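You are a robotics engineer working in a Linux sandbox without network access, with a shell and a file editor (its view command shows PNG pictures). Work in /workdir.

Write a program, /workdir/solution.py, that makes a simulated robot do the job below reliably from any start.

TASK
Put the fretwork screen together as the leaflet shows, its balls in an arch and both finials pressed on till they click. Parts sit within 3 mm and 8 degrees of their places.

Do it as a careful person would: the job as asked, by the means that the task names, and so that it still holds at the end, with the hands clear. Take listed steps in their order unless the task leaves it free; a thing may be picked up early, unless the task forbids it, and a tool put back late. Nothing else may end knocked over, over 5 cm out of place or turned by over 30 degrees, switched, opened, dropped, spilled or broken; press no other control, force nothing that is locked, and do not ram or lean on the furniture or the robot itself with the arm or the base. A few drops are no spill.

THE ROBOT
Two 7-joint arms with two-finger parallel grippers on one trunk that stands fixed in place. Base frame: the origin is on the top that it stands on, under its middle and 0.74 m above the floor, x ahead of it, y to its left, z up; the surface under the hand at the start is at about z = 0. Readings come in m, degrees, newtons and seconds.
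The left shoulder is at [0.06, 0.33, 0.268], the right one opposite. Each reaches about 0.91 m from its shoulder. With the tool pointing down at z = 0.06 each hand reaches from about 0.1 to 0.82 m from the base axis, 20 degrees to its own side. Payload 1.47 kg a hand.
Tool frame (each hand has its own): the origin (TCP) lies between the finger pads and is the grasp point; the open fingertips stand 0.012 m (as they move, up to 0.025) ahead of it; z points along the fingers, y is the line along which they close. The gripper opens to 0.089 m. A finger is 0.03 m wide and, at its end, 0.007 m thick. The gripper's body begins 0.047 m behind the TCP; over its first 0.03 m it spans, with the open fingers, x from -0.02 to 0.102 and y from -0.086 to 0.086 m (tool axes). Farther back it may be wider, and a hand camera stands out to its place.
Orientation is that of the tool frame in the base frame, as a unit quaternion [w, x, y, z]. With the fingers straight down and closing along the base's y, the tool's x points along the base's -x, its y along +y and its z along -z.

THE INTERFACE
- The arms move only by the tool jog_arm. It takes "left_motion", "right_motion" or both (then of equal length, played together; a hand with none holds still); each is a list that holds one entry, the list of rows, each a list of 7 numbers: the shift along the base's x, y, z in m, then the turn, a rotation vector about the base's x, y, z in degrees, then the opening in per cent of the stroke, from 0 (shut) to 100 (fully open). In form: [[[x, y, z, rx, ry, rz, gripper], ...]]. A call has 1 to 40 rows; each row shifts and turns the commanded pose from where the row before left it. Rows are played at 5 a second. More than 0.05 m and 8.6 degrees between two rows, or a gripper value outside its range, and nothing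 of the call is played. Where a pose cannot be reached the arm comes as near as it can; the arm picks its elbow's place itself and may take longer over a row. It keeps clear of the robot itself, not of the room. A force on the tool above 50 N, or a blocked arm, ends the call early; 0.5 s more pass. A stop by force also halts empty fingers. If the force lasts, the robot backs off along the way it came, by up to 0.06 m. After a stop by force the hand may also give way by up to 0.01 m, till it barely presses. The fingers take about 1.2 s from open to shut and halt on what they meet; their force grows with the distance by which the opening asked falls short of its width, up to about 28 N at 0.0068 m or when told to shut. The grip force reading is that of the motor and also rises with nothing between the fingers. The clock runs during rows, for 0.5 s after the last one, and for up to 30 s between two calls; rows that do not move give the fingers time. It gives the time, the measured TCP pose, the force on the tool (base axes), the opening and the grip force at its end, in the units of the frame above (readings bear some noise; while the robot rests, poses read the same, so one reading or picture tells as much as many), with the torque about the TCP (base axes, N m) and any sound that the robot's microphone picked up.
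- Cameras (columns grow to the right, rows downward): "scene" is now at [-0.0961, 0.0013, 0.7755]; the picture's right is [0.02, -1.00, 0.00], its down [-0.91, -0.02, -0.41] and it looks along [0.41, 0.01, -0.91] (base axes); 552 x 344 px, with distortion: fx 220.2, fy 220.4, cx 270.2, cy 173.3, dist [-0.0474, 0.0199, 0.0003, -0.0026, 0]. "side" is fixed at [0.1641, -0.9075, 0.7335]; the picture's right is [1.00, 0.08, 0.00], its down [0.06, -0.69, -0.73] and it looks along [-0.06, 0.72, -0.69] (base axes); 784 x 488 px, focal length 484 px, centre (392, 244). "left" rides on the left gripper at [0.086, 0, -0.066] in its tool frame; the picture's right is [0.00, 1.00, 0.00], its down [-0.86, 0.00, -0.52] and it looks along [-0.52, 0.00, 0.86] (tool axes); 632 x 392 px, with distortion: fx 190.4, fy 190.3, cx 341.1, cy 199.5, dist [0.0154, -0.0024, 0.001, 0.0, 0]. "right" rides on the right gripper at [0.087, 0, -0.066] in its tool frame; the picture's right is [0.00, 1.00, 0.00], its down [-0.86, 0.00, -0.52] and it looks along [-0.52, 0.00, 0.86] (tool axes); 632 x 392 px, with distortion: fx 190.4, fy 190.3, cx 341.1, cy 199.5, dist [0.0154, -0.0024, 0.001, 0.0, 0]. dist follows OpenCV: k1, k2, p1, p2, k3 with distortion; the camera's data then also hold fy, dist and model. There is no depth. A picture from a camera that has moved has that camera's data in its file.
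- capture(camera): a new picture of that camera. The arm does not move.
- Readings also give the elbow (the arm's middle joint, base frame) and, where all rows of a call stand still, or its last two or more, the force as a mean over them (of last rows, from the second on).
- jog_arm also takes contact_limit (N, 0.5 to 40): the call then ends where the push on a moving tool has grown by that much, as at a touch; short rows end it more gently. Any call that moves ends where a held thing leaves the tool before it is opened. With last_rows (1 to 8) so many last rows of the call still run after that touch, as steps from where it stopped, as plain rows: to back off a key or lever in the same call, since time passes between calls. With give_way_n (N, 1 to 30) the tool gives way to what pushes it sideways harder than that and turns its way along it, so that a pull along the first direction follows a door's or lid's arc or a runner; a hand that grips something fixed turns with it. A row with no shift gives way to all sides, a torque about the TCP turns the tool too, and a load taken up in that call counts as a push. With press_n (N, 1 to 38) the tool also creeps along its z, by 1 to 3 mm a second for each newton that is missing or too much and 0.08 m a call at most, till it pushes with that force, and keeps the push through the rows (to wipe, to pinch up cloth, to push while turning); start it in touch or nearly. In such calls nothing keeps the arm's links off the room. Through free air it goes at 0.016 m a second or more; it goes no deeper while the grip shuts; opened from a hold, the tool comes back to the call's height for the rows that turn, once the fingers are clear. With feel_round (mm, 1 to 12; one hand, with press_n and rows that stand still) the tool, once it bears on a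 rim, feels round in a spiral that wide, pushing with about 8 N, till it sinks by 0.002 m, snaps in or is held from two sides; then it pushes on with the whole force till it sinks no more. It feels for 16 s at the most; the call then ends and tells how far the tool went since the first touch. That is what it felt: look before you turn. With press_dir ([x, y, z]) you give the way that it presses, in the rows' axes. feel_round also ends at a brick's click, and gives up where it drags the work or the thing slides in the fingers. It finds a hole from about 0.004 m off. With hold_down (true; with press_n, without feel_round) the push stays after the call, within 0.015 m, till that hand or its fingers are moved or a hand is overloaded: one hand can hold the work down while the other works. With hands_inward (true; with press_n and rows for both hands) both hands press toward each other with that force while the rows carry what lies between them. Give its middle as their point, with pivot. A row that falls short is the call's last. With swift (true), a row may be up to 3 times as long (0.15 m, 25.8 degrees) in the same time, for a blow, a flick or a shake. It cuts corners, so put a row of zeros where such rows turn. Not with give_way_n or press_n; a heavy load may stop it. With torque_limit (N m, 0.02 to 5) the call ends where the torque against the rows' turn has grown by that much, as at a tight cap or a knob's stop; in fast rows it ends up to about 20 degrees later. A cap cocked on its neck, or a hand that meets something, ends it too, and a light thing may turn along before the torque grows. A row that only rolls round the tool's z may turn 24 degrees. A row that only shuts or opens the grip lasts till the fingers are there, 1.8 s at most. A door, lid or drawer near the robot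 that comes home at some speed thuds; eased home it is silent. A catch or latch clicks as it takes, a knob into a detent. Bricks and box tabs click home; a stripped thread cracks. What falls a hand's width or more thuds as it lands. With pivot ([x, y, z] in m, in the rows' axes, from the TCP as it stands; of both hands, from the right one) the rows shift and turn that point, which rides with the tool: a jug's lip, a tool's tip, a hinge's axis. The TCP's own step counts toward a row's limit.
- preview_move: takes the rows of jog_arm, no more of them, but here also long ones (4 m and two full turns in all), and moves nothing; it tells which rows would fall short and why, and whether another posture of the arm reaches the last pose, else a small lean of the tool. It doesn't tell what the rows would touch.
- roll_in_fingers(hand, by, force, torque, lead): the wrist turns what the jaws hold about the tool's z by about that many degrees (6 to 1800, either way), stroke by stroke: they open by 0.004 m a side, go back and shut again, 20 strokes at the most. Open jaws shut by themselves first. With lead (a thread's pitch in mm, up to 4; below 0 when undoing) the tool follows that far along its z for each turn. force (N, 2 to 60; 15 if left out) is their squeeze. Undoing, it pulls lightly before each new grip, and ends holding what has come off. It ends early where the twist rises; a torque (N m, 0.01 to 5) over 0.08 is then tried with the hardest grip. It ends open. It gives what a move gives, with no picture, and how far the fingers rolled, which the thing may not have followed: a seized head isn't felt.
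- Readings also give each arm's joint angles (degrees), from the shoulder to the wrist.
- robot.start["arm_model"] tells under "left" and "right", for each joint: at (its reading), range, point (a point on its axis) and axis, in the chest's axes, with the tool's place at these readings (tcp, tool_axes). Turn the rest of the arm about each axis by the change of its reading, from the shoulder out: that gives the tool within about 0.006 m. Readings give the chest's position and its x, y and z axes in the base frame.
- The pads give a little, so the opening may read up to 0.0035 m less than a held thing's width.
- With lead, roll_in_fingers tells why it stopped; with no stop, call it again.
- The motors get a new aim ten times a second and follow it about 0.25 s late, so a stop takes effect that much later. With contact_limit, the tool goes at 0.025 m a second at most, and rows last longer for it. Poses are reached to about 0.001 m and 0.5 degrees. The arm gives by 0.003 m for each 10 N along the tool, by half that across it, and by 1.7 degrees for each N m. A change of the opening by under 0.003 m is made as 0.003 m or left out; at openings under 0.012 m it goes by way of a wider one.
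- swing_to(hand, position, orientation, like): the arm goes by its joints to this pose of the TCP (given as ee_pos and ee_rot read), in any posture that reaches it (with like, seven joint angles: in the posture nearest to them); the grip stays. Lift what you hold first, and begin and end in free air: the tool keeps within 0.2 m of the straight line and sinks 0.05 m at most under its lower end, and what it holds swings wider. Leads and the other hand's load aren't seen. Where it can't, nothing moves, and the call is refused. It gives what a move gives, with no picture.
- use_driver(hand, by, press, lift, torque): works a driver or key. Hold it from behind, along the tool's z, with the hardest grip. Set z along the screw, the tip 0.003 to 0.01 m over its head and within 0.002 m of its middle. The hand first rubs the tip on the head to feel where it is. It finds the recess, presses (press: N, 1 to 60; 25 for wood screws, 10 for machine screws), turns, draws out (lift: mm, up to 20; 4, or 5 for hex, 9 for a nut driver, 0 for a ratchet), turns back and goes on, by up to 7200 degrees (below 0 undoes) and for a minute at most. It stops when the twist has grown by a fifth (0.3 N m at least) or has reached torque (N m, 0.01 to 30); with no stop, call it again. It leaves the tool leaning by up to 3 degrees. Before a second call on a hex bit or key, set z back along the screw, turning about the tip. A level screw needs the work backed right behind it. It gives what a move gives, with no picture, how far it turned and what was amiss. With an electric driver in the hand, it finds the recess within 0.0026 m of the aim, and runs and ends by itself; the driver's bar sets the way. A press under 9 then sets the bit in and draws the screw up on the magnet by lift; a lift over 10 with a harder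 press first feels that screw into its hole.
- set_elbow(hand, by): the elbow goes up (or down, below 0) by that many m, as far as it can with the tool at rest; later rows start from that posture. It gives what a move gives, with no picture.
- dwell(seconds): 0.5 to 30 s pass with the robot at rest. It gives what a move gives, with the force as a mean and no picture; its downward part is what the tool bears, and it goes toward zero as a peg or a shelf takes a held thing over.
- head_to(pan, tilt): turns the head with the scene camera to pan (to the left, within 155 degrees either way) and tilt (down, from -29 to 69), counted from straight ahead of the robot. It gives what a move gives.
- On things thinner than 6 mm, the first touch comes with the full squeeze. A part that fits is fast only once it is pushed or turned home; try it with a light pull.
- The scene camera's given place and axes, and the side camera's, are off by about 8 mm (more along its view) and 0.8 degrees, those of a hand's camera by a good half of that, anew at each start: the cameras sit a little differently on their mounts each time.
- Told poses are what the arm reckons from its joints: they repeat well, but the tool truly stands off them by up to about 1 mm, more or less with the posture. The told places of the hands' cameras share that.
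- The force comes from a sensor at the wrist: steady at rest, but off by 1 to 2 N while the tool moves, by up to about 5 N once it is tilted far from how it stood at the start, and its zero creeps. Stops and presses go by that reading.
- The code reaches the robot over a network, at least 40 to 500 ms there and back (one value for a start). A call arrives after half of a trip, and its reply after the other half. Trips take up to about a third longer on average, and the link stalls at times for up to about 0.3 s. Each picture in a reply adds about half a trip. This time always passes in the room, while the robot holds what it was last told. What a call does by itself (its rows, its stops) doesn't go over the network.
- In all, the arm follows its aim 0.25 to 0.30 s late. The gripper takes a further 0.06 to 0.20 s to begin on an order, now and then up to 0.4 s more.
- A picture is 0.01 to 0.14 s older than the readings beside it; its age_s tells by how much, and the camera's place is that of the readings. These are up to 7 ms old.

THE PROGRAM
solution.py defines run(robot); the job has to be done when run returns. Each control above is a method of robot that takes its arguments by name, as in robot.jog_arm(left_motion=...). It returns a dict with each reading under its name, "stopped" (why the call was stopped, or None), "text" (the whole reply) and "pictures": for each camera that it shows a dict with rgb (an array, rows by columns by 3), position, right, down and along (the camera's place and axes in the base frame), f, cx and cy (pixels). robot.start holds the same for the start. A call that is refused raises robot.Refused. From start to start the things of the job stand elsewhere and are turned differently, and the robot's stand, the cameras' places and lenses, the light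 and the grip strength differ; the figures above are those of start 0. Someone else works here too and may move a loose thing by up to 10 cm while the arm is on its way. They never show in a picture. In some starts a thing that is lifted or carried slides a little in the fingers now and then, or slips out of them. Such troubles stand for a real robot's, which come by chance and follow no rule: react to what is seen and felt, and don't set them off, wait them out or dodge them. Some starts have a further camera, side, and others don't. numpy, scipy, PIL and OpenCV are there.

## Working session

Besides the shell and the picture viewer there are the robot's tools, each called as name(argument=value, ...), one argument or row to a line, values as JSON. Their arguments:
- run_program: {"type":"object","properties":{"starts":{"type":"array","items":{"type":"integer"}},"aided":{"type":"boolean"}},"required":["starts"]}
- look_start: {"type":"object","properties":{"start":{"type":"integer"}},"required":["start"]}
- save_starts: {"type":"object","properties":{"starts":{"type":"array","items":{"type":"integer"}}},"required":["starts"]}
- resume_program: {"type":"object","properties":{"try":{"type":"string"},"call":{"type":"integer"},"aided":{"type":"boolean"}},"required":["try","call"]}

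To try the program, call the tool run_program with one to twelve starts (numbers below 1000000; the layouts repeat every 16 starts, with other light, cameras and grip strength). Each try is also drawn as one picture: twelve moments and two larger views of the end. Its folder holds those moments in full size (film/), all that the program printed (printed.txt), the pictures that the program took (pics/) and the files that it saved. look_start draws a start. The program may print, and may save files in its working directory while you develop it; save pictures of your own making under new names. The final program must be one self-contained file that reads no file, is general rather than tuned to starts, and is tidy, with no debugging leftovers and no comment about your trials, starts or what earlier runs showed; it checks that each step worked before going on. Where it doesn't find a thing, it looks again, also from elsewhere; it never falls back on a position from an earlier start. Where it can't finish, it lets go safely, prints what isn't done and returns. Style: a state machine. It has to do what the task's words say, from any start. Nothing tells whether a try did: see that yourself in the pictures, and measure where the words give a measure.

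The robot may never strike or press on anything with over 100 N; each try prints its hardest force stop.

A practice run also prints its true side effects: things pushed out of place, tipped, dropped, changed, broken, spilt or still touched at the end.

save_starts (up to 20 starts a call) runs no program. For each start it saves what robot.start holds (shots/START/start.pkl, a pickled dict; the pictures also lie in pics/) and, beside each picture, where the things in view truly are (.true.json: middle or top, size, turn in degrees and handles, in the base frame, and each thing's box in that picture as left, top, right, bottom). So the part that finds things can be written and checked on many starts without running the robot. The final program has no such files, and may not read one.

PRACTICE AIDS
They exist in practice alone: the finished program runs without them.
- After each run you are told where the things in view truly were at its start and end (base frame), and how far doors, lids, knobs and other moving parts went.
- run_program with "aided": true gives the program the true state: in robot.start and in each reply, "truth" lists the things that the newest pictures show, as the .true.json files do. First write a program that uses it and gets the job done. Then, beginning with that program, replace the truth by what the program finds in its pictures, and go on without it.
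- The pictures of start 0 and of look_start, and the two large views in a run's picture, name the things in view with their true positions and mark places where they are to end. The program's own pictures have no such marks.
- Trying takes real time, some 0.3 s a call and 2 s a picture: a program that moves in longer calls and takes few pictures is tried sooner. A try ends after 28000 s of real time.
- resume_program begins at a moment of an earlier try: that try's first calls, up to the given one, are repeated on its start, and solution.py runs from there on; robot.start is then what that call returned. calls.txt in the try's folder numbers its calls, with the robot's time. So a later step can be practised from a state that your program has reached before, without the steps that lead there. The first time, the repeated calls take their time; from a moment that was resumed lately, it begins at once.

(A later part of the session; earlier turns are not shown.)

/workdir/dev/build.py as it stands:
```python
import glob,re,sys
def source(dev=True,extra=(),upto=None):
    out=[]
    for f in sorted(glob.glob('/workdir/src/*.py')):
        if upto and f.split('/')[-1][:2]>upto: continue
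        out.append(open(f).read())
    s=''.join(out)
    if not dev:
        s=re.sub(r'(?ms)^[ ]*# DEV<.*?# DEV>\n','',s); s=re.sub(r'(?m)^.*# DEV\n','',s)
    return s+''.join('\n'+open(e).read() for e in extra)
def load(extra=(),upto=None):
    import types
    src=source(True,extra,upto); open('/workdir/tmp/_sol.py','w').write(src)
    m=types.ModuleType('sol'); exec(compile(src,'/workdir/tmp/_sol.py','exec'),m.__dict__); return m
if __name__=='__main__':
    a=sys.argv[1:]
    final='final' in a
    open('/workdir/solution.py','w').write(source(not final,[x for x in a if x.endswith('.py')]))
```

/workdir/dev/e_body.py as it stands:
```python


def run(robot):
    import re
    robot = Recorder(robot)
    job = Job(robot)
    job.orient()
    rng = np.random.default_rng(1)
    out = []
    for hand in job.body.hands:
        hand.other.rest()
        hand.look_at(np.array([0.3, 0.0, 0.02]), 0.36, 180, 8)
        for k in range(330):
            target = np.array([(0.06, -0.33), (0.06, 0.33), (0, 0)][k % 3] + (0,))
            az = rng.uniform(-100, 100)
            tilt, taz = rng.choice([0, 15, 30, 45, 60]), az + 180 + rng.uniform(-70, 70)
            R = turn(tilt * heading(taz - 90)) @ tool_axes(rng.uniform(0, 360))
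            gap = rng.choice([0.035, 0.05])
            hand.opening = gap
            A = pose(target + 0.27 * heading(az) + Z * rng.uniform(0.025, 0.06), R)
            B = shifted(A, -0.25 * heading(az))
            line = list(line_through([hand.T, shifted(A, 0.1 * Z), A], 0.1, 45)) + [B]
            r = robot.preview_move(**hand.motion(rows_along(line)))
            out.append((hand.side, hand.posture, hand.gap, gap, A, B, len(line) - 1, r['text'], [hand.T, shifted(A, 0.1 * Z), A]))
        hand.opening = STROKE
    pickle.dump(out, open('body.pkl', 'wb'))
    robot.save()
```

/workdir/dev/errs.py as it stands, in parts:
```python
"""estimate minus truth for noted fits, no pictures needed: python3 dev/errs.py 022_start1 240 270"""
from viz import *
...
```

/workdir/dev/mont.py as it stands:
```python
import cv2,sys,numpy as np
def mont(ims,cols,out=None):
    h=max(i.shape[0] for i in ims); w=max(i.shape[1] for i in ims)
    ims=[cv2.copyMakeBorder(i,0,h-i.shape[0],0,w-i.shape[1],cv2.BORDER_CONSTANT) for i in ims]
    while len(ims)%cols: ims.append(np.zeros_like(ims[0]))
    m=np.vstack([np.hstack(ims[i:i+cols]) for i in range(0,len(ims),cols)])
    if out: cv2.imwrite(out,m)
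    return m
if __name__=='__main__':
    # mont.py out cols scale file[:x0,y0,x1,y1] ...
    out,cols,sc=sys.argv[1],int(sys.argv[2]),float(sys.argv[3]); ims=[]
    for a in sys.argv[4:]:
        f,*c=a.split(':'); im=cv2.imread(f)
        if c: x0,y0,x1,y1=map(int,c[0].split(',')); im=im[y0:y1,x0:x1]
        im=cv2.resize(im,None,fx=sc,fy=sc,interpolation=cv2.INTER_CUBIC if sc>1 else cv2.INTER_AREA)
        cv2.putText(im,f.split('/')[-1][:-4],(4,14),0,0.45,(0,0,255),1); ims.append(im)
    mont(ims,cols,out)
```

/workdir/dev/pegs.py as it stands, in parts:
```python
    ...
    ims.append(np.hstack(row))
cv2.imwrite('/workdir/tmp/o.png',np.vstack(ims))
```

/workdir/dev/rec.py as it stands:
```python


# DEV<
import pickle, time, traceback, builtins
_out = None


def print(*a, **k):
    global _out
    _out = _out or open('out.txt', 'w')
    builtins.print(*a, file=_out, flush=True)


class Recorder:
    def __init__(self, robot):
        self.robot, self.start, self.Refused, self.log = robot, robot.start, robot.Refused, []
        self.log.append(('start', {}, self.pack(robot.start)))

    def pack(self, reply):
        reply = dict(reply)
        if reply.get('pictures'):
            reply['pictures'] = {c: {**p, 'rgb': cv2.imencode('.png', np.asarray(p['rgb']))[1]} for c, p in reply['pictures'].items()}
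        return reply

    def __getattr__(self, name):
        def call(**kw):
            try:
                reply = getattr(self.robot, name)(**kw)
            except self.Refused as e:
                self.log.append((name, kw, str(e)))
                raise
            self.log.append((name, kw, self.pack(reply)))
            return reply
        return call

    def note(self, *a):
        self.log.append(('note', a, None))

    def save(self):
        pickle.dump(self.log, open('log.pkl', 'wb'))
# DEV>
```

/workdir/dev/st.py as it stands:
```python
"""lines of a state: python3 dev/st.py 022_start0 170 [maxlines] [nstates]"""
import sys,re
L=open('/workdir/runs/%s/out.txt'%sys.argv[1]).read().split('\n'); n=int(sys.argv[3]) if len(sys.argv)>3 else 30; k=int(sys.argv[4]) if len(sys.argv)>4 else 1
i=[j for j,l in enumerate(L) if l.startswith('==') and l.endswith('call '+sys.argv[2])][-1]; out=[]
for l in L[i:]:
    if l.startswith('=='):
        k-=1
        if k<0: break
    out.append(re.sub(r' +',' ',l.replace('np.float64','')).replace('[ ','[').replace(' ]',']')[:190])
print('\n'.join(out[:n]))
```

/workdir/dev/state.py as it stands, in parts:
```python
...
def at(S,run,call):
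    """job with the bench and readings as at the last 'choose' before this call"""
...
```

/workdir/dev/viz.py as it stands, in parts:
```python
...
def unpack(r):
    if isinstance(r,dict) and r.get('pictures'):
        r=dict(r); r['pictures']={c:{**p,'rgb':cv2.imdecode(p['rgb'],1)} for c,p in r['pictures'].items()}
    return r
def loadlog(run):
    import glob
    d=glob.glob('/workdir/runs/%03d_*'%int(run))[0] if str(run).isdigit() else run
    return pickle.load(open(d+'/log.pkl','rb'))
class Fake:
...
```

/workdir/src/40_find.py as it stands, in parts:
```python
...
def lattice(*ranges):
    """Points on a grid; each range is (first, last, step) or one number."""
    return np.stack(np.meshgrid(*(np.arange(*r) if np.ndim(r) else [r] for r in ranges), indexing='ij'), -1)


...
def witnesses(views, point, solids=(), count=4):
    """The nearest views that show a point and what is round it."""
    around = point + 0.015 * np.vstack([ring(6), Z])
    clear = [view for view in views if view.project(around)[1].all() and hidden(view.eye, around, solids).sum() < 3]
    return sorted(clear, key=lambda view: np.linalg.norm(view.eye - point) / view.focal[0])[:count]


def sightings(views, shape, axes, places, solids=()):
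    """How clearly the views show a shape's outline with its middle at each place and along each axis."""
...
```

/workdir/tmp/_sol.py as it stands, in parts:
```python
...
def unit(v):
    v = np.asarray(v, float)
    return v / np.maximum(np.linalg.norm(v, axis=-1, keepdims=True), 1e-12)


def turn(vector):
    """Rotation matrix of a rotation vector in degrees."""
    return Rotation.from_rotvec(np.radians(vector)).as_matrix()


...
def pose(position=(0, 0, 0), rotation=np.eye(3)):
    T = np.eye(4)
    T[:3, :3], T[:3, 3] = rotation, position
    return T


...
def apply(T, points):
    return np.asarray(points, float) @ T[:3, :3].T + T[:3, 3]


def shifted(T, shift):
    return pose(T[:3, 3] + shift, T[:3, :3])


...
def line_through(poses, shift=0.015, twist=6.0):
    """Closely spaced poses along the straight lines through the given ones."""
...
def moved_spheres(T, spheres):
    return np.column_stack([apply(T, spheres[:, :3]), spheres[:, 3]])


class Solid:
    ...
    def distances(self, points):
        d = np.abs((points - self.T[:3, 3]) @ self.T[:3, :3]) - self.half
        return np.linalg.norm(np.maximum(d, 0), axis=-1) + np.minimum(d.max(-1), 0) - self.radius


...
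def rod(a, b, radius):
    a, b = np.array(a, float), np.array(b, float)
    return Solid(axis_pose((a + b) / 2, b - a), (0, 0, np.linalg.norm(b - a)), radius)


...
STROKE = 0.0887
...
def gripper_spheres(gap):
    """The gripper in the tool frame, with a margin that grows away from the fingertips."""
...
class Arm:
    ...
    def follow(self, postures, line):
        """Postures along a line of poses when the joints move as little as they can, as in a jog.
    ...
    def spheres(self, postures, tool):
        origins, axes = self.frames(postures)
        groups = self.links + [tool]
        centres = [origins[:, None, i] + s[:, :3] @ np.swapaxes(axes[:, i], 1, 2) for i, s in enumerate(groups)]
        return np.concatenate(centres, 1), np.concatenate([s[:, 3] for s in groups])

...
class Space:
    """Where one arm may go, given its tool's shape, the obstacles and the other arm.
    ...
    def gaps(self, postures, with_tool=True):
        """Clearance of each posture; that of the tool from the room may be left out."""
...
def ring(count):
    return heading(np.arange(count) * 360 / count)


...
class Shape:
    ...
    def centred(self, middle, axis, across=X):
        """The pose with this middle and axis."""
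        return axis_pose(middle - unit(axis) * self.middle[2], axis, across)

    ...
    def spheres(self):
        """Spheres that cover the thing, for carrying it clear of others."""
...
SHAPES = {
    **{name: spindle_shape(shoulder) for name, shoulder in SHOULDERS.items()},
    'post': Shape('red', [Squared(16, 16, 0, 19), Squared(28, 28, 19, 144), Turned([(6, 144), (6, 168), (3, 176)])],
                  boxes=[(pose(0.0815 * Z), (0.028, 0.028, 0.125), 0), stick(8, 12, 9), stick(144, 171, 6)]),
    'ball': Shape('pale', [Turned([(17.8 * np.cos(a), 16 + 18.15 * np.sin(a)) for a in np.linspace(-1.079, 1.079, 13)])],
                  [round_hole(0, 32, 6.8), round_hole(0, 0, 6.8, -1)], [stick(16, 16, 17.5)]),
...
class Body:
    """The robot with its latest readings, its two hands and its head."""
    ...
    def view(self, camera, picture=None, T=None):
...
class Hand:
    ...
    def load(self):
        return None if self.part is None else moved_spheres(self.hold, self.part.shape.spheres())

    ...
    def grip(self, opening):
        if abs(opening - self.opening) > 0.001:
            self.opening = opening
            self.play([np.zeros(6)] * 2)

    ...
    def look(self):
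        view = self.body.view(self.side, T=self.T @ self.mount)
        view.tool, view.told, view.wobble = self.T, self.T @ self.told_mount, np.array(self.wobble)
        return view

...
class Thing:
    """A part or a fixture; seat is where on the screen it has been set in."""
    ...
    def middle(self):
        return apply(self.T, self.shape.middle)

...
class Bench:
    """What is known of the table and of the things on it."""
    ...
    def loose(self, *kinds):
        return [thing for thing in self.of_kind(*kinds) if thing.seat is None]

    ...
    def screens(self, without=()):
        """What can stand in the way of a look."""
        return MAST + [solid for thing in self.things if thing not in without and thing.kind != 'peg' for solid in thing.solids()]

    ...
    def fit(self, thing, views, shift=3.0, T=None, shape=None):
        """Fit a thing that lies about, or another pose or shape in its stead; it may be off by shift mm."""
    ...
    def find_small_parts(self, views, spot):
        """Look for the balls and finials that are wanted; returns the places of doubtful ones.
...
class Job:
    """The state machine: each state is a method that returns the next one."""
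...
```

```bash
cd /workdir/dev; cat > body.py <<'EOF'
from state import *
import re
S=build.load()
D=pickle.load(open('/workdir/runs/026_start8/body.pkl','rb'))
job=S.Job(Fake(loadlog('/workdir/runs/026_start8')))
def cases():
    for side,q,gap0,gap,A,B,n,text,way in D:
        m=re.findall(r'row (\d+): ([^;]*); short by ([\d.]+) m and ([\d.]+)',text)
        if not m or int(m[0][0])!=n or 'body' not in m[0][1] or float(m[0][3])>1: continue
        h=job.body.hands[side=='right']; d=S.unit(A[:3,3]-B[:3,3]); T=S.shifted(B,d*float(m[0][2]))
        path=h.arm.follow(q,S.line_through(way+[T],.02,10))[0]
        target=B[:3,3]-d*.02
        yield dict(side=side,h=h,T=T,q=path[-1],gap=gap,gap0=gap0,target=target,short=float(m[0][2]))
if __name__=='__main__':
  rows=[]
  for c in cases():
    tool=S.gripper_spheres(c['gap']); P=S.moved_spheres(c['T'],tool); t=c['target']
    if abs(t[1])>.1:
        g=np.linalg.norm(P[:,:2]-t[:2],axis=1)-P[:,3]-.049; what='own' if (t[1]>0)==(c['side']=='left') else 'other'
    else:
        g=np.min([s.distances(P[:,:3]) for s in S.MAST],0)-P[:,3]; what='mast'
    i=g.argmin(); lg=np.nan
    if np.isfinite(c['q']).all():
        cen,rad=c['h'].arm.spheres(c['q'],tool); sp=S.Space(c['h'].arm,tool,S.MAST,np.zeros((0,4)),0); lg=sp.gaps(c['q'],False)[0]
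    rows.append((what,g[i],tuple(tool[i].round(3)),P[i,2],lg,c['short']))
  for what in('own','other','mast'):
    R=[r for r in rows if r[0]==what]; print(what,len(R),np.percentile([r[1] for r in R],[0,10,25,50,75,90,100]).round(3))
    for r in sorted(R,key=lambda r:r[1])[::max(1,len(R)//22)]: print('   %.3f'%r[1],np.array(r[2]),'z %.3f link %.3f'%(r[3],r[4]))
EOF
python3 body.py
```

```text
own 137 [0.001 0.013 0.021 0.032 0.042 0.05  0.118]
   0.001 [-0.012  0.021  0.021  0.004] z 0.007 link -0.031
   0.011 [-0.012 -0.021  0.021  0.004] z 0.053 link 0.001
   0.012 [ 0.092  0.    -0.078  0.025] z 0.166 link 0.004
   0.014 [0.012 0.021 0.021 0.004] z 0.045 link -0.008
   0.016 [ 0.092  0.    -0.078  0.025] z 0.119 link 0.009
   0.019 [-0.012 -0.028  0.019  0.004] z 0.035 link -0.003
   0.022 [-0.044 -0.016 -0.094  0.024] z 0.154 link -0.002
   0.025 [ 0.092  0.    -0.078  0.025] z 0.157 link 0.017
   0.026 [ 0.012 -0.028  0.019  0.004] z 0.045 link 0.009
   0.027 [-0.012 -0.028  0.019  0.004] z 0.075 link 0.019
   0.030 [ 0.     0.066 -0.051  0.013] z 0.112 link 0.022
   0.032 [ 0.    -0.066 -0.051  0.013] z 0.108 link 0.018
   0.034 [0.012 0.028 0.019 0.004] z 0.051 link 0.019
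   0.034 [-0.012  0.021  0.021  0.004] z 0.064 link 0.026
   0.036 [-0.012  0.028  0.019  0.004] z 0.046 link 0.018
   0.038 [ 0.    -0.06  -0.047  0.013] z 0.095 link 0.011
   0.040 [ 0.012 -0.028  0.019  0.004] z 0.053 link 0.024
   0.042 [ 0.012 -0.028  0.019  0.004] z 0.032 link 0.016
   0.043 [-0.012 -0.028  0.019  0.004] z 0.032 link 0.017
   0.046 [0.012 0.021 0.021 0.004] z 0.038 link 0.022
   0.048 [-0.012  0.021  0.021  0.004] z 0.041 link 0.025
   0.054 [0.012 0.021 0.021 0.004] z 0.030 link 0.026
   0.073 [ 0.092  0.    -0.078  0.025] z 0.126 link 0.040
other 65 [0.003 0.007 0.011 0.029 0.037 0.046 0.128]
   0.003 [ 0.092  0.    -0.078  0.025] z 0.141 link -0.074
   0.006 [ 0.092  0.    -0.078  0.025] z 0.140 link 0.040
   0.006 [-0.012 -0.021  0.021  0.004] z 0.030 link 0.040
   0.007 [ 0.092  0.    -0.078  0.025] z 0.120 link 0.040
   0.007 [-0.044 -0.016 -0.094  0.024] z 0.127 link 0.040
   0.009 [-0.044  0.016 -0.094  0.024] z 0.135 link 0.040
   0.010 [-0.044  0.016 -0.094  0.024] z 0.142 link 0.040
   0.011 [ 0.092  0.    -0.078  0.025] z 0.154 link 0.040
   0.011 [-0.044 -0.016 -0.094  0.024] z 0.147 link 0.040
   0.014 [ 0.092  0.    -0.078  0.025] z 0.109 link 0.040
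   0.015 [ 0.092  0.    -0.078  0.025] z 0.121 link 0.040
   0.018 [-0.012 -0.028  0.019  0.004] z 0.064 link -0.010
   0.020 [ 0.012 -0.021  0.021  0.004] z 0.022 link 0.040
   0.022 [ 0.012 -0.021  0.021  0.004] z 0.025 link 0.021
   0.023 [-0.012 -0.028  0.019  0.004] z 0.057 link -0.074
   0.028 [ 0.    -0.066 -0.051  0.013] z 0.112 link 0.040
   0.029 [ 0.     0.06  -0.047  0.013] z 0.094 link 0.040
   0.030 [-0.012 -0.021  0.021  0.004] z 0.030 link -0.014
   0.032 [-0.012 -0.021  0.021  0.004] z 0.045 link -0.063
   0.032 [-0.004 -0.021  0.021  0.004] z 0.033 link 0.040
   0.033 [-0.012 -0.028  0.019  0.004] z 0.045 link 0.040
   0.033 [ 0.     0.06  -0.047  0.013] z 0.124 link 0.040
   0.034 [ 0.     0.06  -0.047  0.013] z 0.076 link 0.040
   0.035 [ 0.    -0.06  -0.047  0.013] z 0.107 link -0.035
   0.037 [ 0.     0.06  -0.047  0.013] z 0.112 link -0.001
   0.040 [ 0.    -0.06  -0.047  0.013] z 0.082 link 0.040
   0.042 [0.012 0.028 0.019 0.004] z 0.054 link 0.040
   0.044 [-0.004 -0.028  0.019  0.004] z 0.054 link 0.040
   0.044 [0.012 0.021 0.021 0.004] z 0.036 link 0.040
   0.047 [ 0.     0.06  -0.047  0.013] z 0.115 link 0.040
   0.052 [-0.012 -0.021  0.021  0.004] z 0.035 link -0.006
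   0.092 [-0.012  0.028  0.019  0.004] z 0.058 link -0.074
   0.128 [-0.012 -0.028  0.019  0.004] z 0.024 link -0.066
mast 91 [-0.044 -0.033 -0.029 -0.019 -0.007 -0.     0.161]
   -0.044 [-0.012 -0.021  0.021  0.004] z 0.011 link 0.040
   -0.038 [ 0.     0.018 -0.108  0.041] z 0.138 link 0.009
   -0.035 [ 0.    -0.026 -0.082  0.033] z 0.133 link 0.006
   -0.032 [-0.012 -0.021  0.021  0.004] z 0.016 link 0.033
   -0.031 [ 0.     0.026 -0.082  0.033] z 0.126 link -0.024
   -0.029 [ 0.092  0.    -0.078  0.025] z 0.128 link 0.020
   -0.028 [-0.012  0.012 -0.06   0.016] z 0.103 link 0.016
   -0.026 [ 0.092  0.    -0.078  0.025] z 0.108 link 0.014
   -0.025 [ 0.     0.056 -0.042  0.013] z 0.107 link 0.040
   -0.022 [ 0.     0.066 -0.051  0.013] z 0.112 link 0.040
   -0.020 [-0.012  0.028  0.019  0.004] z 0.042 link 0.040
   -0.019 [ 0.    -0.026 -0.082  0.033] z 0.123 link 0.031
   -0.017 [-0.012  0.012 -0.06   0.016] z 0.106 link 0.034
   -0.015 [ 0.    -0.046 -0.033  0.013] z 0.098 link 0.013
   -0.013 [ 0.     0.06  -0.047  0.013] z 0.105 link 0.040
   -0.012 [ 0.     0.066 -0.051  0.013] z 0.124 link 0.006
   -0.009 [-0.004 -0.021  0.021  0.004] z 0.035 link 0.040
   -0.007 [0.012 0.021 0.021 0.004] z 0.041 link 0.040
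   -0.005 [-0.012 -0.021  0.021  0.004] z 0.033 link 0.040
   -0.004 [-0.012 -0.021  0.021  0.004] z 0.032 link 0.040
   -0.001 [-0.044 -0.016 -0.094  0.024] z 0.158 link 0.022
   0.006 [0.012 0.021 0.021 0.004] z 0.028 link 0.040
   0.041 [ 0.    -0.06  -0.047  0.013] z 0.083 link 0.007
```

```bash
cd /workdir/dev; cat > body2.py <<'EOF'
from body import *
def colgap(T,gap,t):
    tool=S.gripper_spheres(gap); P=S.moved_spheres(T,tool); g=np.linalg.norm(P[:,:2]-t[:2],axis=1)-P[:,3]-.049; i=g.argmin(); return g[i],tool[i],P[i,2]
rows=[]
for c in cases():
    t=c['target']
    if abs(t[1])>.1: rows.append((('own' if (t[1]>0)==(c['side']=='left') else 'other'),*colgap(c['T'],S.STROKE,t)))
for what in('own','other'):
    R=[r for r in rows if r[0]==what]; print(what,len(R),np.percentile([r[1] for r in R],[0,10,25,50,75,90,100]).round(3))
G=collections.defaultdict(list) if (collections:=__import__('collections')) else 0
for r in rows: G[(tuple(np.abs(r[2][:3]).round(2)),'low' if r[3]<.03 else 'high')].append(r[1])
for k,v in sorted(G.items()): print(np.array(k[0]),k[1],len(v),np.percentile(v,[0,25,50,75,90]).round(3))
# real failures
for run in('025_start8','025_start3'):
  log=[x for x in loadlog('/workdir/runs/'+run) if x[0]!='note']; last={}; seen=set()
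  for n,kw,r in log:
    if n=='preview_move' and 'body' in r['text']:
        T=S.pose(last['right_ee_pos'],S.Rotation.from_quat(np.roll(last['right_ee_rot'],-1)).as_matrix())
        rows=np.array(kw['right_motion'][0]); m=re.findall(r'row (\d+): ([^;]*); short by ([\d.]+) m and ([\d.]+)',r['text'])[0]; k=int(m[0])
        T[:3,3]+=rows[:k,:3].sum(0)-S.unit(rows[k-1,:3])*float(m[2]); key=tuple(T[:3,3].round(2))
        if key not in seen: print(run,T[:3,3].round(3),last['right_finger_gap'],[(round(x[0],3),x[1].round(3).tolist()) for x in (colgap(T,g,np.array([.06,-.33])) for g in(last['right_finger_gap'],S.STROKE))])
        seen.add(key)
    elif isinstance(r,dict): last.update(r)
EOF
python3 body2.py
```

```text
own 137 [0.007 0.016 0.022 0.03  0.036 0.038 0.106]
other 65 [0.003 0.008 0.014 0.024 0.034 0.037 0.131]
[0.   0.05 0.  ] high 1 [0.025 0.025 0.025 0.025 0.025]
[0.   0.05 0.01] high 4 [0.024 0.025 0.027 0.031 0.035]
[0.   0.08 0.07] high 18 [0.015 0.023 0.025 0.034 0.058]
[0.01 0.05 0.01] high 113 [0.017 0.027 0.032 0.036 0.037]
[0.01 0.05 0.01] low 13 [0.007 0.017 0.021 0.029 0.102]
[0.04 0.02 0.09] high 16 [0.006 0.01  0.014 0.033 0.05 ]
[0.09 0.   0.08] high 37 [0.003 0.012 0.016 0.026 0.041]
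025_start8 [ 0.176 -0.359  0.039] 0.0568 [(np.float64(0.018), [0.092, 0.0, -0.078, 0.025]), (np.float64(0.018), [0.092, 0.0, -0.078, 0.025])]
025_start8 [ 0.173 -0.359  0.044] 0.0568 [(np.float64(0.027), [-0.044, -0.016, -0.094, 0.024]), (np.float64(0.027), [-0.044, -0.016, -0.094, 0.024])]
025_start8 [ 0.173 -0.359  0.046] 0.0568 [(np.float64(0.027), [-0.044, -0.016, -0.094, 0.024]), (np.float64(0.027), [-0.044, -0.016, -0.094, 0.024])]
025_start8 [ 0.176 -0.359  0.047] 0.0568 [(np.float64(0.017), [0.092, 0.0, -0.078, 0.025]), (np.float64(0.017), [0.092, 0.0, -0.078, 0.025])]
025_start3 [ 0.129 -0.244  0.041] 0.0568 [(np.float64(0.031), [-0.012, 0.032, 0.018, 0.004]), (np.float64(0.036), [-0.012, 0.048, 0.009, 0.004])]
```

```bash
cd /workdir/dev; cat > body3.py <<'EOF'
from body import *
import matplotlib
EOF
cat > body3.py <<'EOF'
from body import *
im=np.full((500,1500,3),255,np.uint8)
for c in cases():
    t=c['target']
    if abs(t[1])<.1: continue
    tool=S.gripper_spheres(S.STROKE); P=S.moved_spheres(c['T'],tool); g=np.linalg.norm(P[:,:2]-t[:2],axis=1)-P[:,3]; i=g.argmin()
    d=S.unit(P[i,:2]-t[:2])*g[i]; col=(255,0,0) if tool[i,2]>-.045 else (0,0,255) if tool[i,0]>.04 else (0,160,0) if tool[i,0]<-.03 else (0,160,200)
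    cv2.circle(im,(int(g[i]*4000),int(480-P[i,2]*2500)),3,col,-1)
    o=750 if t[1]<0 else 1250
    cv2.circle(im,(int(o-d[1]*2200),int(300-d[0]*2200)),3,col,-1)
for r in(.05,.06,.07,.08,.09):
    cv2.line(im,(int(r*4000),0),(int(r*4000),480),(200,200,200)); cv2.putText(im,str(r),(int(r*4000)-10,495),0,.35,(0,0,0))
    for o in(750,1250): cv2.circle(im,(o,300),int(r*2200),(200,200,200))
for z in(0,.05,.1,.15): cv2.putText(im,str(z),(100,int(480-z*2500)),0,.4,(0,0,0))
cv2.imwrite('/workdir/tmp/o.png',im)
EOF
python3 body3.py
```

```text
(no output)
```

View /workdir/tmp/o.png

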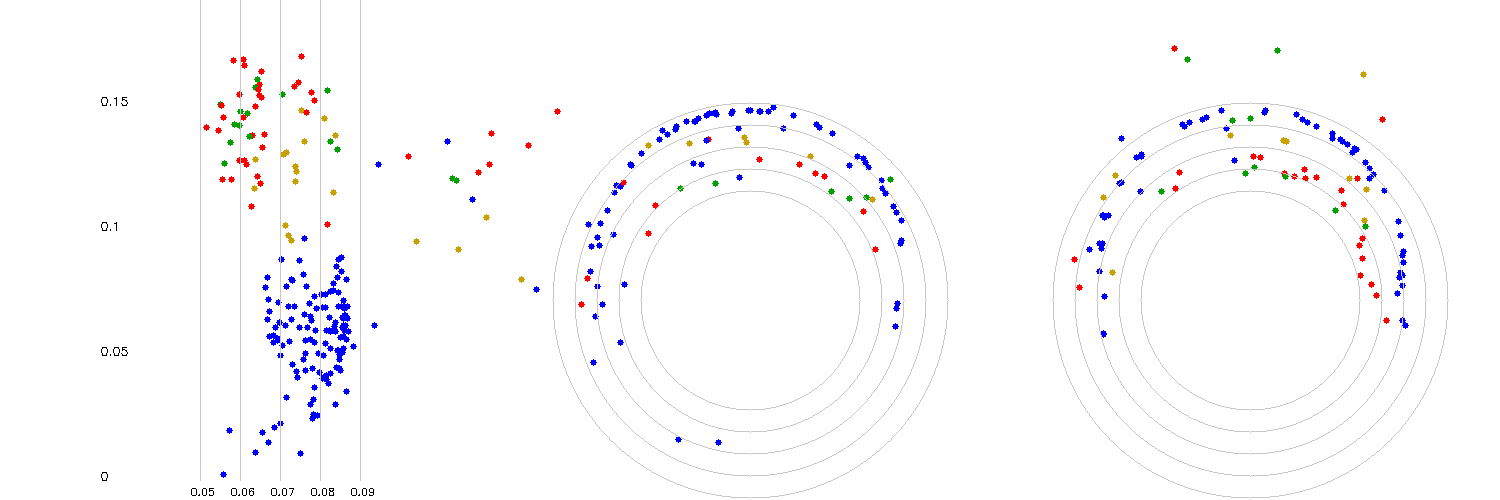

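```bash
cd /workdir/dev; python3 - <<'EOF'
s=open('e_body.py').read()
s=s.replace("        for k in range(330):\n            target = np.array([(0.06, -0.33), (0.06, 0.33), (0, 0)][k % 3] + (0,))","        hand.grip(0.03)\n        for k in range(250):\n            target = np.array([0.06, -0.33 * hand.arm.mirror, 0])")
s=s.replace("gap = rng.choice([0.035, 0.05])","gap = 0.03").replace("        hand.opening = STROKE\n","")
open('e_body.py','w').write(s)
EOF
cd ..; python3 dev/build.py dev/rec.py dev/e_body.py
```

```text
(no output)
```

run_program(
  starts=[8],
  aided=true,
)

```text
start 8: the program ran to its end; ended at 151 s after 520 calls; force stops 0; side effects: none; picture: runs/027_start8/film.png
truly, at the start (base frame, m): low spindle middle [0.231, 0.421, 0.086], turned -63.0 degrees; maple ball middle [0.095, 0.075, 0.016], turned -137.0 degrees; middle spindle middle [0.177, 0.528, 0.086], turned -63.0 degrees; maple ball middle [0.234, -0.195, 0.028], turned 166.0 degrees; high spindle middle [0.258, 0.367, 0.086], turned -63.0 degrees; maple ball middle [0.168, -0.361, 0.017], turned -106.0 degrees; middle spindle middle [0.204, 0.474, 0.086], turned -63.0 degrees; maple ball middle [0.116, -0.249, 0.016], turned -89.0 degrees; low spindle middle [0.284, 0.481, 0.086], turned -63.0 degrees; maple ball middle [0.227, -0.489, 0.016], turned 139.0 degrees; end post middle [0.25, 0.548, 0.095], turned -63.0 degrees; end post middle [0.318, 0.415, 0.095], turned -63.0 degrees; top rail middle [0.426, 0.148, 0.009], turned 40.0 degrees; acorn finial middle [0.315, -0.411, 0.024], turned 103.0 degrees; acorn finial middle [0.097, -0.128, 0.012], turned -53.0 degrees; leaflet middle [0.486, -0.24, 0.133], turned -96.0 degrees
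truly, at the end (base frame, m): low spindle middle [0.231, 0.421, 0.086], turned -63.0 degrees; maple ball middle [0.095, 0.075, 0.016], turned -137.0 degrees; middle spindle middle [0.177, 0.528, 0.086], turned -63.0 degrees; maple ball middle [0.234, -0.195, 0.028], turned 166.0 degrees; high spindle middle [0.258, 0.367, 0.086], turned -63.0 degrees; maple ball middle [0.168, -0.361, 0.017], turned -106.0 degrees; middle spindle middle [0.204, 0.474, 0.086], turned -63.0 degrees; maple ball middle [0.116, -0.249, 0.016], turned -89.0 degrees; low spindle middle [0.284, 0.481, 0.086], turned -63.0 degrees; maple ball middle [0.227, -0.489, 0.016], turned 139.0 degrees; end post middle [0.25, 0.548, 0.095], turned -63.0 degrees; end post middle [0.318, 0.415, 0.095], turned -63.0 degrees; top rail middle [0.426, 0.148, 0.009], turned 40.0 degrees; acorn finial middle [0.315, -0.411, 0.024], turned 103.0 degrees; acorn finial middle [0.097, -0.128, 0.012], turned -53.0 degrees; bottom rail middle [0.19, 0.05, 0.013], turned -90.0 degrees
```

```bash
cd /workdir/dev; sed -i 's/026_start8/027_start8/g' body.py; cat > body4.py <<'EOF'
from body import *
import collections
for gap in(.03,S.STROKE):
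  G=collections.defaultdict(list)
  for c in cases():
    t=c['target']; col=S.rod((.078,t[1],.055),(.078,t[1],.268),.068)
    tool=S.gripper_spheres(gap); P=S.moved_spheres(c['T'],tool); g=col.distances(P[:,:3])-P[:,3]; i=g.argmin()
    G['finger' if tool[i,2]>-.04 else 'camera' if tool[i,0]>.04 else 'bracket' if tool[i,0]<-.03 else 'body'].append(g[i])
  print(gap)
  for k,v in G.items(): print('  ',k,len(v),np.percentile(v,[0,10,25,50,75,90]).round(3))
EOF
python3 body4.py
```

```text
0.03
   camera 69 [-0.027 -0.024 -0.02  -0.015 -0.002  0.038]
   finger 130 [-0.006 -0.001  0.001  0.002  0.003  0.004]
   bracket 32 [-0.022 -0.015 -0.009 -0.002  0.014  0.041]
   body 65 [-0.017 -0.013 -0.01  -0.005 -0.001  0.009]
0.0887
   camera 68 [-0.027 -0.024 -0.02  -0.015 -0.002  0.038]
   finger 157 [-0.022 -0.018 -0.014 -0.005  0.004  0.014]
   bracket 34 [-0.022 -0.014 -0.007  0.001  0.014  0.041]
   body 37 [-0.031 -0.028 -0.023 -0.017 -0.009  0.011]
```

```bash
cd /workdir/dev; grep -n "bore off [2-9][0-9]" ../runs/02[45]_*/out.txt | cut -c1-120; python3 st.py 025_start8 610 16 2 | cut -c1-170; python3 errs.py 025_start8 615 640; python3 st.py 025_start12 105 40 14 | grep -v "review\|== choose" | cut -c1-100 | head -50
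```

```text
../runs/025_start11/out.txt:261:   bore off 56 best 0.21 expected 0.06
../runs/025_start15/out.txt:242:   bore off 72 best 0.32 expected 0.05
../runs/025_start8/out.txt:393:   bore off 58 best 0.44 expected 0.06
== fetch ('ball', 0.0) clock 961.8 cpu 115 call 610
 preview: right hand would fall short: row 2 (row 2: the arm would meet the robot's body; short by 0.012 m and 0.0 degrees; no clear posture reaches the last pose from he
 take ball right lean 30 pinch (0.035, 0.016) at [0. 0. 0.014] cost 286 opening 0.057 z [-0.55 -0.12 -0.83] yaw -168 q [69. -47. -72. 160. -40. 86. -153.]
 sight ball q0.74 n78 moved [0.4 0.8 -0.4] turned [-1.9 0.7 2.7]
 bore off 0 best 0.51 expected 0.51
 sight ball q0.70 n135 moved [0. 0.1 0.5] turned [-0.3 -0.2 -0.1]
 bore off 0 best 0.50 expected 0.50
== place ('ball', 0.0) clock 983.1 cpu 116 call 622
 set ball cost 39 drop 0.012 tool z [0.13 -0.49 -0.86] x [-0.23 0.83 -0.5] q [102. 12. -25. 105. -9. 91. -26.]
 hold ball q0.64 q0.64 n47 gap 0.0343 moved [-0.1 0.5 0.4] turned [-0.9 0.5 0.4]
 bore off 58 best 0.44 expected 0.06
 rail q0.20 n5 moved [0.5 0. 0.] turned [0. 0. -0.]
Setback: the right hand cannot get there
617 sight ball [ 0.1683 -0.3596  0.0166] err [ 0.3  1.4 -0.4] tilt 65.3 115 yaw -168.4 -106.0
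619 sight ball [ 0.1683 -0.3595  0.0172] err [0.3 1.5 0.2] tilt 65.2 115 yaw -169.2 -106.0
627 hold ball [0.1904 0.0498 0.203 ] err [ 0.4 -0.2 -0. ] tilt 1.3 180 yaw 105.1 138.0
627 rail bottom rail [0.1904 0.0497 0.0152] err [ 0.4 -0.3  2.2] tilt 0.0 0 yaw 90.1 -90.0
639 hold ball [ 0.3307 -0.4791  0.038 ] err [ 0.7 -0.1 -1. ] tilt 66.9 88 yaw 10.9 163.0
== search None clock 175.8 cpu 42 call 105
 small finial [0.4125 0.1203 0.0127] 95 0.79
 small finial [0.3056 0.0846 0.0455] 3 0.61
 small finial [0.3044 0.1477 0.0388] 92 0.57
 small finial [0.2243 -0.1596 0.0322] 1 0.53
 small finial [0.3466 0.1019 0.0453] 2 0.48
 small finial [0.2177 -0.2868 0.0123] 99 0.38
 small finial [0.2935 -0.6803 0.0128] 95 0.37
== search None clock 194.9 cpu 46 call 118
 small finial [0.2955 -0.6905 0.0128] 96 0.65
 small finial [0.2912 -0.39 0.032] 2 0.44
 small finial [-0.171 -0.3021 0.0206] 3 0.42
 small finial [0.3548 -0.8177 0.0202] 3 0.41
 small finial [0.3196 0.1379 0.0452] 2 0.4
 small finial [0.2945 -0.6199 0.0244] 97 0.34
== search None clock 223.0 cpu 50 call 132
 small finial [0.1225 -0.5841 0.0139] 94 0.89
 small finial [0.2959 -0.662 0.0118] 98 0.58
 small finial [-0.1718 -0.2651 0.0212] 3 0.55
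 small finial [0.3474 -0.4405 0.0129] 99 0.46
 small finial [0.3042 0.1844 0.0461] 3 0.42
```

```bash
cd /workdir/dev; cat > caps.py <<'EOF'
"""montage of captures: python3 caps.py RUN c0 c1 [cols] [scale]"""
from viz import *
log=[x for x in loadlog('/workdir/runs/'+sys.argv[1]) if x[0]!='note']; ims=[]; sc=float(sys.argv[5]) if len(sys.argv)>5 else .75
for i in range(int(sys.argv[2]),int(sys.argv[3])+1):
    n,kw,r=log[i]
    if n=='capture':
        im=np.ascontiguousarray(unpack(r)['pictures'][kw['camera']]['rgb'][...,::-1]); im=cv2.resize(im,(int(632*sc),int(392*sc))); cv2.putText(im,str(i),(3,14),0,.5,(0,0,255)); ims.append(im)
cv2.imwrite('/workdir/tmp/o.png',mont(ims,int(sys.argv[4]) if len(sys.argv)>4 else 3))
EOF
python3 caps.py 025_start12 105 132; python3 errs.py 025_start12 90 105;  python3 - <<'EOF'
from viz import *
log=[x for x in loadlog('/workdir/runs/025_start12') if x[0]!='note']
for i in (110,114,118,132):
    for j in range(i,i-4,-1):
        if log[j][0]=='capture': print(j,[(t['centre'],t['tilt']) for t in log[j][2]['truth'] if 'finial' in t['name']]); break
EOF
```

```text
97 hold finial [ 0.289  -0.6799  0.0333] err [ 1.  -0.9  0.3] tilt 98.0 96 yaw -172.7 120.0
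103 hold finial [ 0.2902 -0.6802  0.0129] err [ 1.2 -0.2 -0.1] tilt 97.3 95 yaw -174.6 119.0
110 [([0.229, -0.661, 0.012], 96), ([0.29, -0.681, 0.012], 96)]
114 [([0.229, -0.661, 0.012], 96), ([0.29, -0.681, 0.012], 96)]
118 [([0.229, -0.661, 0.012], 96), ([0.29, -0.681, 0.012], 96)]
132 [([0.229, -0.661, 0.012], 96), ([0.29, -0.681, 0.012], 96)]
```

View /workdir/tmp/o.png

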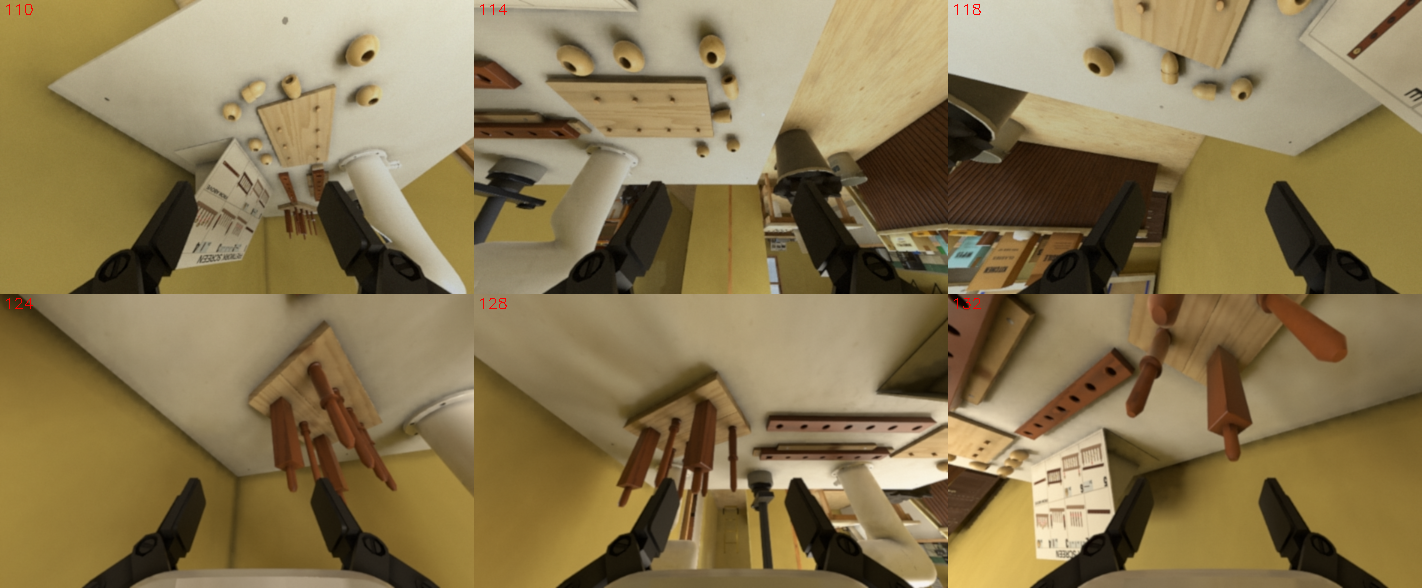

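```bash
cd /workdir/dev; cat >> state.py <<'EOF'
def views_at(S,run,calls):
    """the hand views of these calls"""
    log=loadlog('/workdir/runs/'+run); b=S.Body(Fake(log),S.Bench()); n=0; out=[]
    for c in ('scene','left','right'): b.view(c,b.robot.start['pictures'][c])
    for name,kw,r in log[1:]:
        if name=='note':
            if kw[0]=='correction': h=b.hands[kw[1]=='right']; h.correction=kw[2]; h.wobble=(.6,.1)
            continue
        n+=1
        if n>max(calls): break
        if isinstance(r,str): continue
        if name=='capture':
            c=kw['camera']
            if c!='scene' and (n in calls or n<45):
                pic=unpack(r)['pictures'][c]; b.robot.capture=lambda camera,pic=pic:{'pictures':{camera:pic}}; v=b.hands[c=='right'].look(); v.truth=r.get('truth',[])
                if n in calls: out.append(v)
        else: b.readings.update(r)
    return out
EOF
cat > tmp_f.py <<'EOF'
from state import *
S=build.load()
job=at(S,'025_start12',200); B=job.bench; views=views_at(S,'025_start12',(110,114,118))
p=min(B.loose('finial'),key=lambda t:np.linalg.norm(t.middle[:2]-(.29,-.68))); print(p.middle,p.T[:3,2]); B.things.remove(p)
print('true fit',B.fit(p,views).quality,[round(B.fit(p,[v]).quality,2) for v in views], len(S.witnesses(views,p.middle,B.screens(),5)))
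axes=S.unit(S.ring(18)-.1*S.Z); P=S.lattice((.275,.306,.0025),(-.695,-.665,.0025),.0125).reshape(-1,3)
sc=S.sightings(views,S.SHAPES['finial'],axes,P,B.screens()); i=sc.max(1).argmax(); print(P[i],sc[i].round(2),axes[sc[i].argmax()])
B.find_small_parts(views,p.middle)
EOF
python3 tmp_f.py; sed -n 1,132p ../src/40_find.py | grep -n -A26 "^def witnesses\|^def sightings\|^def peaks"
```

```text
[ 0.2904 -0.6821  0.0128] [-0.9655 -0.2493 -0.0748]
true fit 0.6887644589011511 [np.float64(0.62), np.float64(0.65), np.float64(0.77)] 3
[ 0.29   -0.6825  0.0125] [ 0.19  0.15  0.07  0.   -0.04 -0.02 -0.02  0.1   0.13  0.3   0.37  0.17  0.05 -0.03 -0.09 -0.06  0.02  0.08] [-0.935  -0.3403 -0.0995]
   small finial [0.4126 0.1202 0.0127] 95 0.79
   small finial [0.3056 0.0846 0.0455] 3 0.61
   small finial [0.3044 0.1476 0.0387] 92 0.58
   small finial [ 0.224  -0.1595  0.0322] 0 0.55
   small finial [ 0.2923 -0.6809  0.0126] 97 0.54
   small finial [0.3466 0.1019 0.0453] 2 0.49
   small finial [ 0.2187 -0.287   0.0121] 93 0.38
90:def witnesses(views, point, solids=(), count=4):
91-    """The nearest views that show a point and what is round it."""
92-    around = point + 0.015 * np.vstack([ring(6), Z])
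93-    clear = [view for view in views if view.project(around)[1].all() and hidden(view.eye, around, solids).sum() < 3]
94-    return sorted(clear, key=lambda view: np.linalg.norm(view.eye - point) / view.focal[0])[:count]
95-
96-
97:def sightings(views, shape, axes, places, solids=()):
98-    """How clearly the views show a shape's outline with its middle at each place and along each axis."""
99-    scores = np.zeros((len(places), len(axes)))
100-    tiles = np.floor(places[:, :2] / 0.04) @ [1, 1000]
101-    for tile in np.unique(tiles):
102-        members = tiles == tile
103-        middle = places[members].mean(0)
104-        chosen = witnesses(views, middle, solids)
105-        for view in chosen:
106-            shifts = (view.project(places[members])[0] - view.project(middle)[0])[:, None]
107-            flow = view.flow(1.0 if np.linalg.norm(view.eye - middle) > 0.22 else 2.0)
108-            for i, axis in enumerate(axes):
109-                _, pixels, normals, kinds = view.edges(shape, inverse(view.T) @ shape.centred(middle, axis))
110-                pixels, normals = pixels[kinds == SMOOTH][::2], normals[kinds == SMOOTH][::2]
111-                if len(pixels) > 5:
112-                    edge = (sample(flow, pixels + shifts) * doubled(normals)).sum(-1)
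113-                    inside = sample(view.masks[shape.colour], pixels - 2.5 * normals + shifts)
114-                    scores[members, i] += (edge * (0.3 + 0.7 * inside)).mean(1) / (len(chosen) + 0.3)
115-    return scores
116-
117-
118:def peaks(places, scores, apart, least, count):
119-    """Indices of the best scores whose places lie apart."""
120-    scores, found = scores.copy(), []
121-    while len(found) < count and len(scores) and scores.max() > least:
122-        found.append(int(scores.argmax()))
123-        scores[np.linalg.norm((places - places[found[-1]])[:, :2], axis=1) < apart] = -np.inf
124-    return found
125-
126-
127-@functools.cache
128-def dome(step):
129-    """Directions from straight up to level, some degrees apart."""
130-    return np.vstack([np.cos(tilt) * Z + np.sin(tilt) * ring(max(1, int(360 / step * np.sin(tilt))))
131-                      for tilt in np.radians(np.arange(0, 91, step))])
132-
```

```bash
cd /workdir/dev; cat > tmp_g.py <<'EOF'
from state import *
import re,time
S=build.load()
def old(B,kind,middle,axis,views):
    axes=[axis,axis*[-1,-1,1]][:1+(axis[2]<.5)]
    return max((B.fit(S.Thing(kind,S.SHAPES[kind].centred(middle,a)),views) for a in axes),key=lambda f:f.quality)
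def twice(B,kind,middle,axis,views):
    f=old(B,kind,middle,axis,views); return max([f,B.fit(S.Thing(kind,f.T),views)],key=lambda f:f.quality)
def fan(B,kind,middle,axis,views):
    fits=[]
    for yaw in(0,-15,15,180,165,195):
        t=S.Thing(kind,S.SHAPES[kind].centred(middle,S.turn(S.Z*yaw)@axis)); t.T=B.fit(t,views).T; fits.append(B.fit(t,views,2))
    return max(fits,key=lambda f:f.quality)
res=[]
for run in('025_start12','025_start10','025_start3','024_start5','025_start8','025_start13'):
    L=open('/workdir/runs/%s/out.txt'%run).read().split('\n'); st=[(l.split()[1],int(l.split()[-1])) for l in L if l.startswith('==')]
    log=[x for x in loadlog('/workdir/runs/'+run) if x[0]!='note']
    groups=[[i for i in range(a[1]+1,b[1]+1) if log[i][0]=='capture'] for a,b in zip(st,st[1:]) if a[0]=='search'][:7]
    allv=views_at(S,run,[c for g in groups for c in g]); B=at(S,run,200).bench; B.things=[t for t in B.things if t.kind not in S.SMALL_PARTS+('top rail',)]
    for g in groups:
        views,allv=allv[:len(g)],allv[len(g):]
        T={tuple(t['centre']):t for v in views for t in v.truth if 'finial' in t['name'] and t['centre'][2]<.03 and t['tilt']>60}
        for c in T:
            c=np.array(c); w=S.witnesses(views,c,B.screens(),5)
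            if len(w)<2 or np.linalg.norm(w[0].eye-c)>.4: continue
            axes=S.unit(S.ring(18)-.1*S.Z); P=(np.round(c/.0025)*.0025)*[1,1,0]+S.lattice((-.01,.0101,.0025),(-.01,.0101,.0025),c[2]).reshape(-1,3)
            sc=S.sightings(views,S.SHAPES['finial'],axes,P,B.screens()); i=sc.max(1).argmax()
            fs=[m(B,'finial',P[i],axes[sc[i].argmax()],w) for m in(old,twice,fan)]
            print(run,g[0],c,len(w),' '.join('%.2f/%.1f/%4.0f'%(f.quality,1000*np.linalg.norm(S.apply(f.T,S.SHAPES['finial'].middle)-c),np.degrees(np.arctan2(f.T[1,2],f.T[0,2]))) for f in fs))
EOF
python3 tmp_g.py
```

```text
025_start12 110 [ 0.229 -0.661  0.012] 3 0.85/1.1/ 101 0.85/1.1/ 101 0.86/1.1/ 101
025_start12 110 [ 0.29  -0.681  0.012] 3 0.68/0.9/-165 0.69/1.0/-165 0.69/0.9/-165
025_start12 161 [ 0.29  -0.681  0.012] 2 0.47/6.6/ -37 0.49/5.6/ -32 0.47/5.7/ -32
025_start12 184 [ 0.229 -0.661  0.012] 2 0.92/1.3/ 103 0.92/1.3/ 103 0.93/1.0/ 102
025_start12 184 [ 0.29  -0.681  0.012] 2 0.75/1.4/-166 0.75/1.4/-166 0.76/1.5/-166
025_start10 489 [ 0.125 -0.224  0.012] 3 0.66/0.6/-107 0.66/0.6/-107 0.65/0.6/-107
025_start10 509 [ 0.126 -0.223  0.012] 3 0.75/0.5/-109 0.75/0.5/-109 0.75/0.5/-109
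025_start10 530 [ 0.127 -0.223  0.012] 3 0.59/0.6/-113 0.60/0.7/-113 0.60/0.7/-113
025_start10 552 [ 0.128 -0.223  0.012] 3 0.59/0.3/-116 0.59/0.3/-116 0.58/0.4/-116
025_start10 572 [ 0.129 -0.222  0.012] 3 0.76/0.5/-115 0.76/0.5/-115 0.75/0.6/-115
025_start10 598 [ 0.134 -0.218  0.012] 3 0.70/0.8/-114 0.70/0.8/-114 0.70/0.8/-114
025_start10 619 [ 0.137 -0.231  0.012] 3 0.72/0.2/-115 0.73/0.3/-115 0.73/0.3/-115
025_start3 625 [ 0.128 -0.383  0.012] 3 0.84/0.8/ 165 0.84/0.8/ 165 0.84/0.8/ 165
025_start3 638 [ 0.128 -0.383  0.012] 3 0.84/0.8/ 165 0.86/0.8/ 166 0.86/0.8/ 166
025_start3 651 [ 0.128 -0.383  0.012] 3 0.84/0.5/ 165 0.84/0.5/ 165 0.83/0.5/ 166
024_start5 562 [ 0.137 -0.551  0.012] 3 0.94/0.2/  77 0.94/0.2/  77 0.93/0.1/  77
024_start5 575 [ 0.137 -0.551  0.012] 3 0.93/0.2/  76 0.94/0.3/  76 0.94/0.3/  76
024_start5 588 [ 0.137 -0.551  0.012] 3 0.95/0.5/  77 0.95/0.5/  77 0.95/0.6/  76
024_start5 601 [ 0.137 -0.551  0.012] 3 0.94/0.3/  77 0.94/0.4/  77 0.95/0.4/  77
024_start5 614 [ 0.137 -0.551  0.012] 3 0.94/0.3/  77 0.94/0.4/  77 0.95/0.3/  77
024_start5 627 [ 0.137 -0.551  0.012] 3 0.94/0.3/  77 0.94/0.3/  77 0.95/0.3/  77
024_start5 640 [ 0.137 -0.551  0.012] 3 0.94/0.4/  77 0.94/0.4/  77 0.94/0.5/  77
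025_start8 107 [ 0.31  -0.06   0.012] 3 0.87/0.5/  13 0.87/0.5/  13 0.87/0.6/  13
025_start8 133 [ 0.31  -0.06   0.012] 2 0.77/0.9/  14 0.77/1.0/  14 0.77/1.0/  14
025_start13 299 [ 0.349 -0.323  0.012] 2 0.68/1.8/ -19 0.68/1.8/ -19 0.69/1.4/ -19
025_start13 423 [ 0.349 -0.323  0.012] 2 0.77/0.5/ -18 0.78/0.6/ -17 0.79/0.6/ -17
025_start13 443 [ 0.349 -0.323  0.012] 2 0.73/1.0/ -19 0.73/1.5/ -19 0.74/1.5/ -18
025_start13 539 [ 0.066 -0.482  0.012] 3 0.85/0.8/ -58 0.85/0.8/ -58 0.86/0.8/ -58
```

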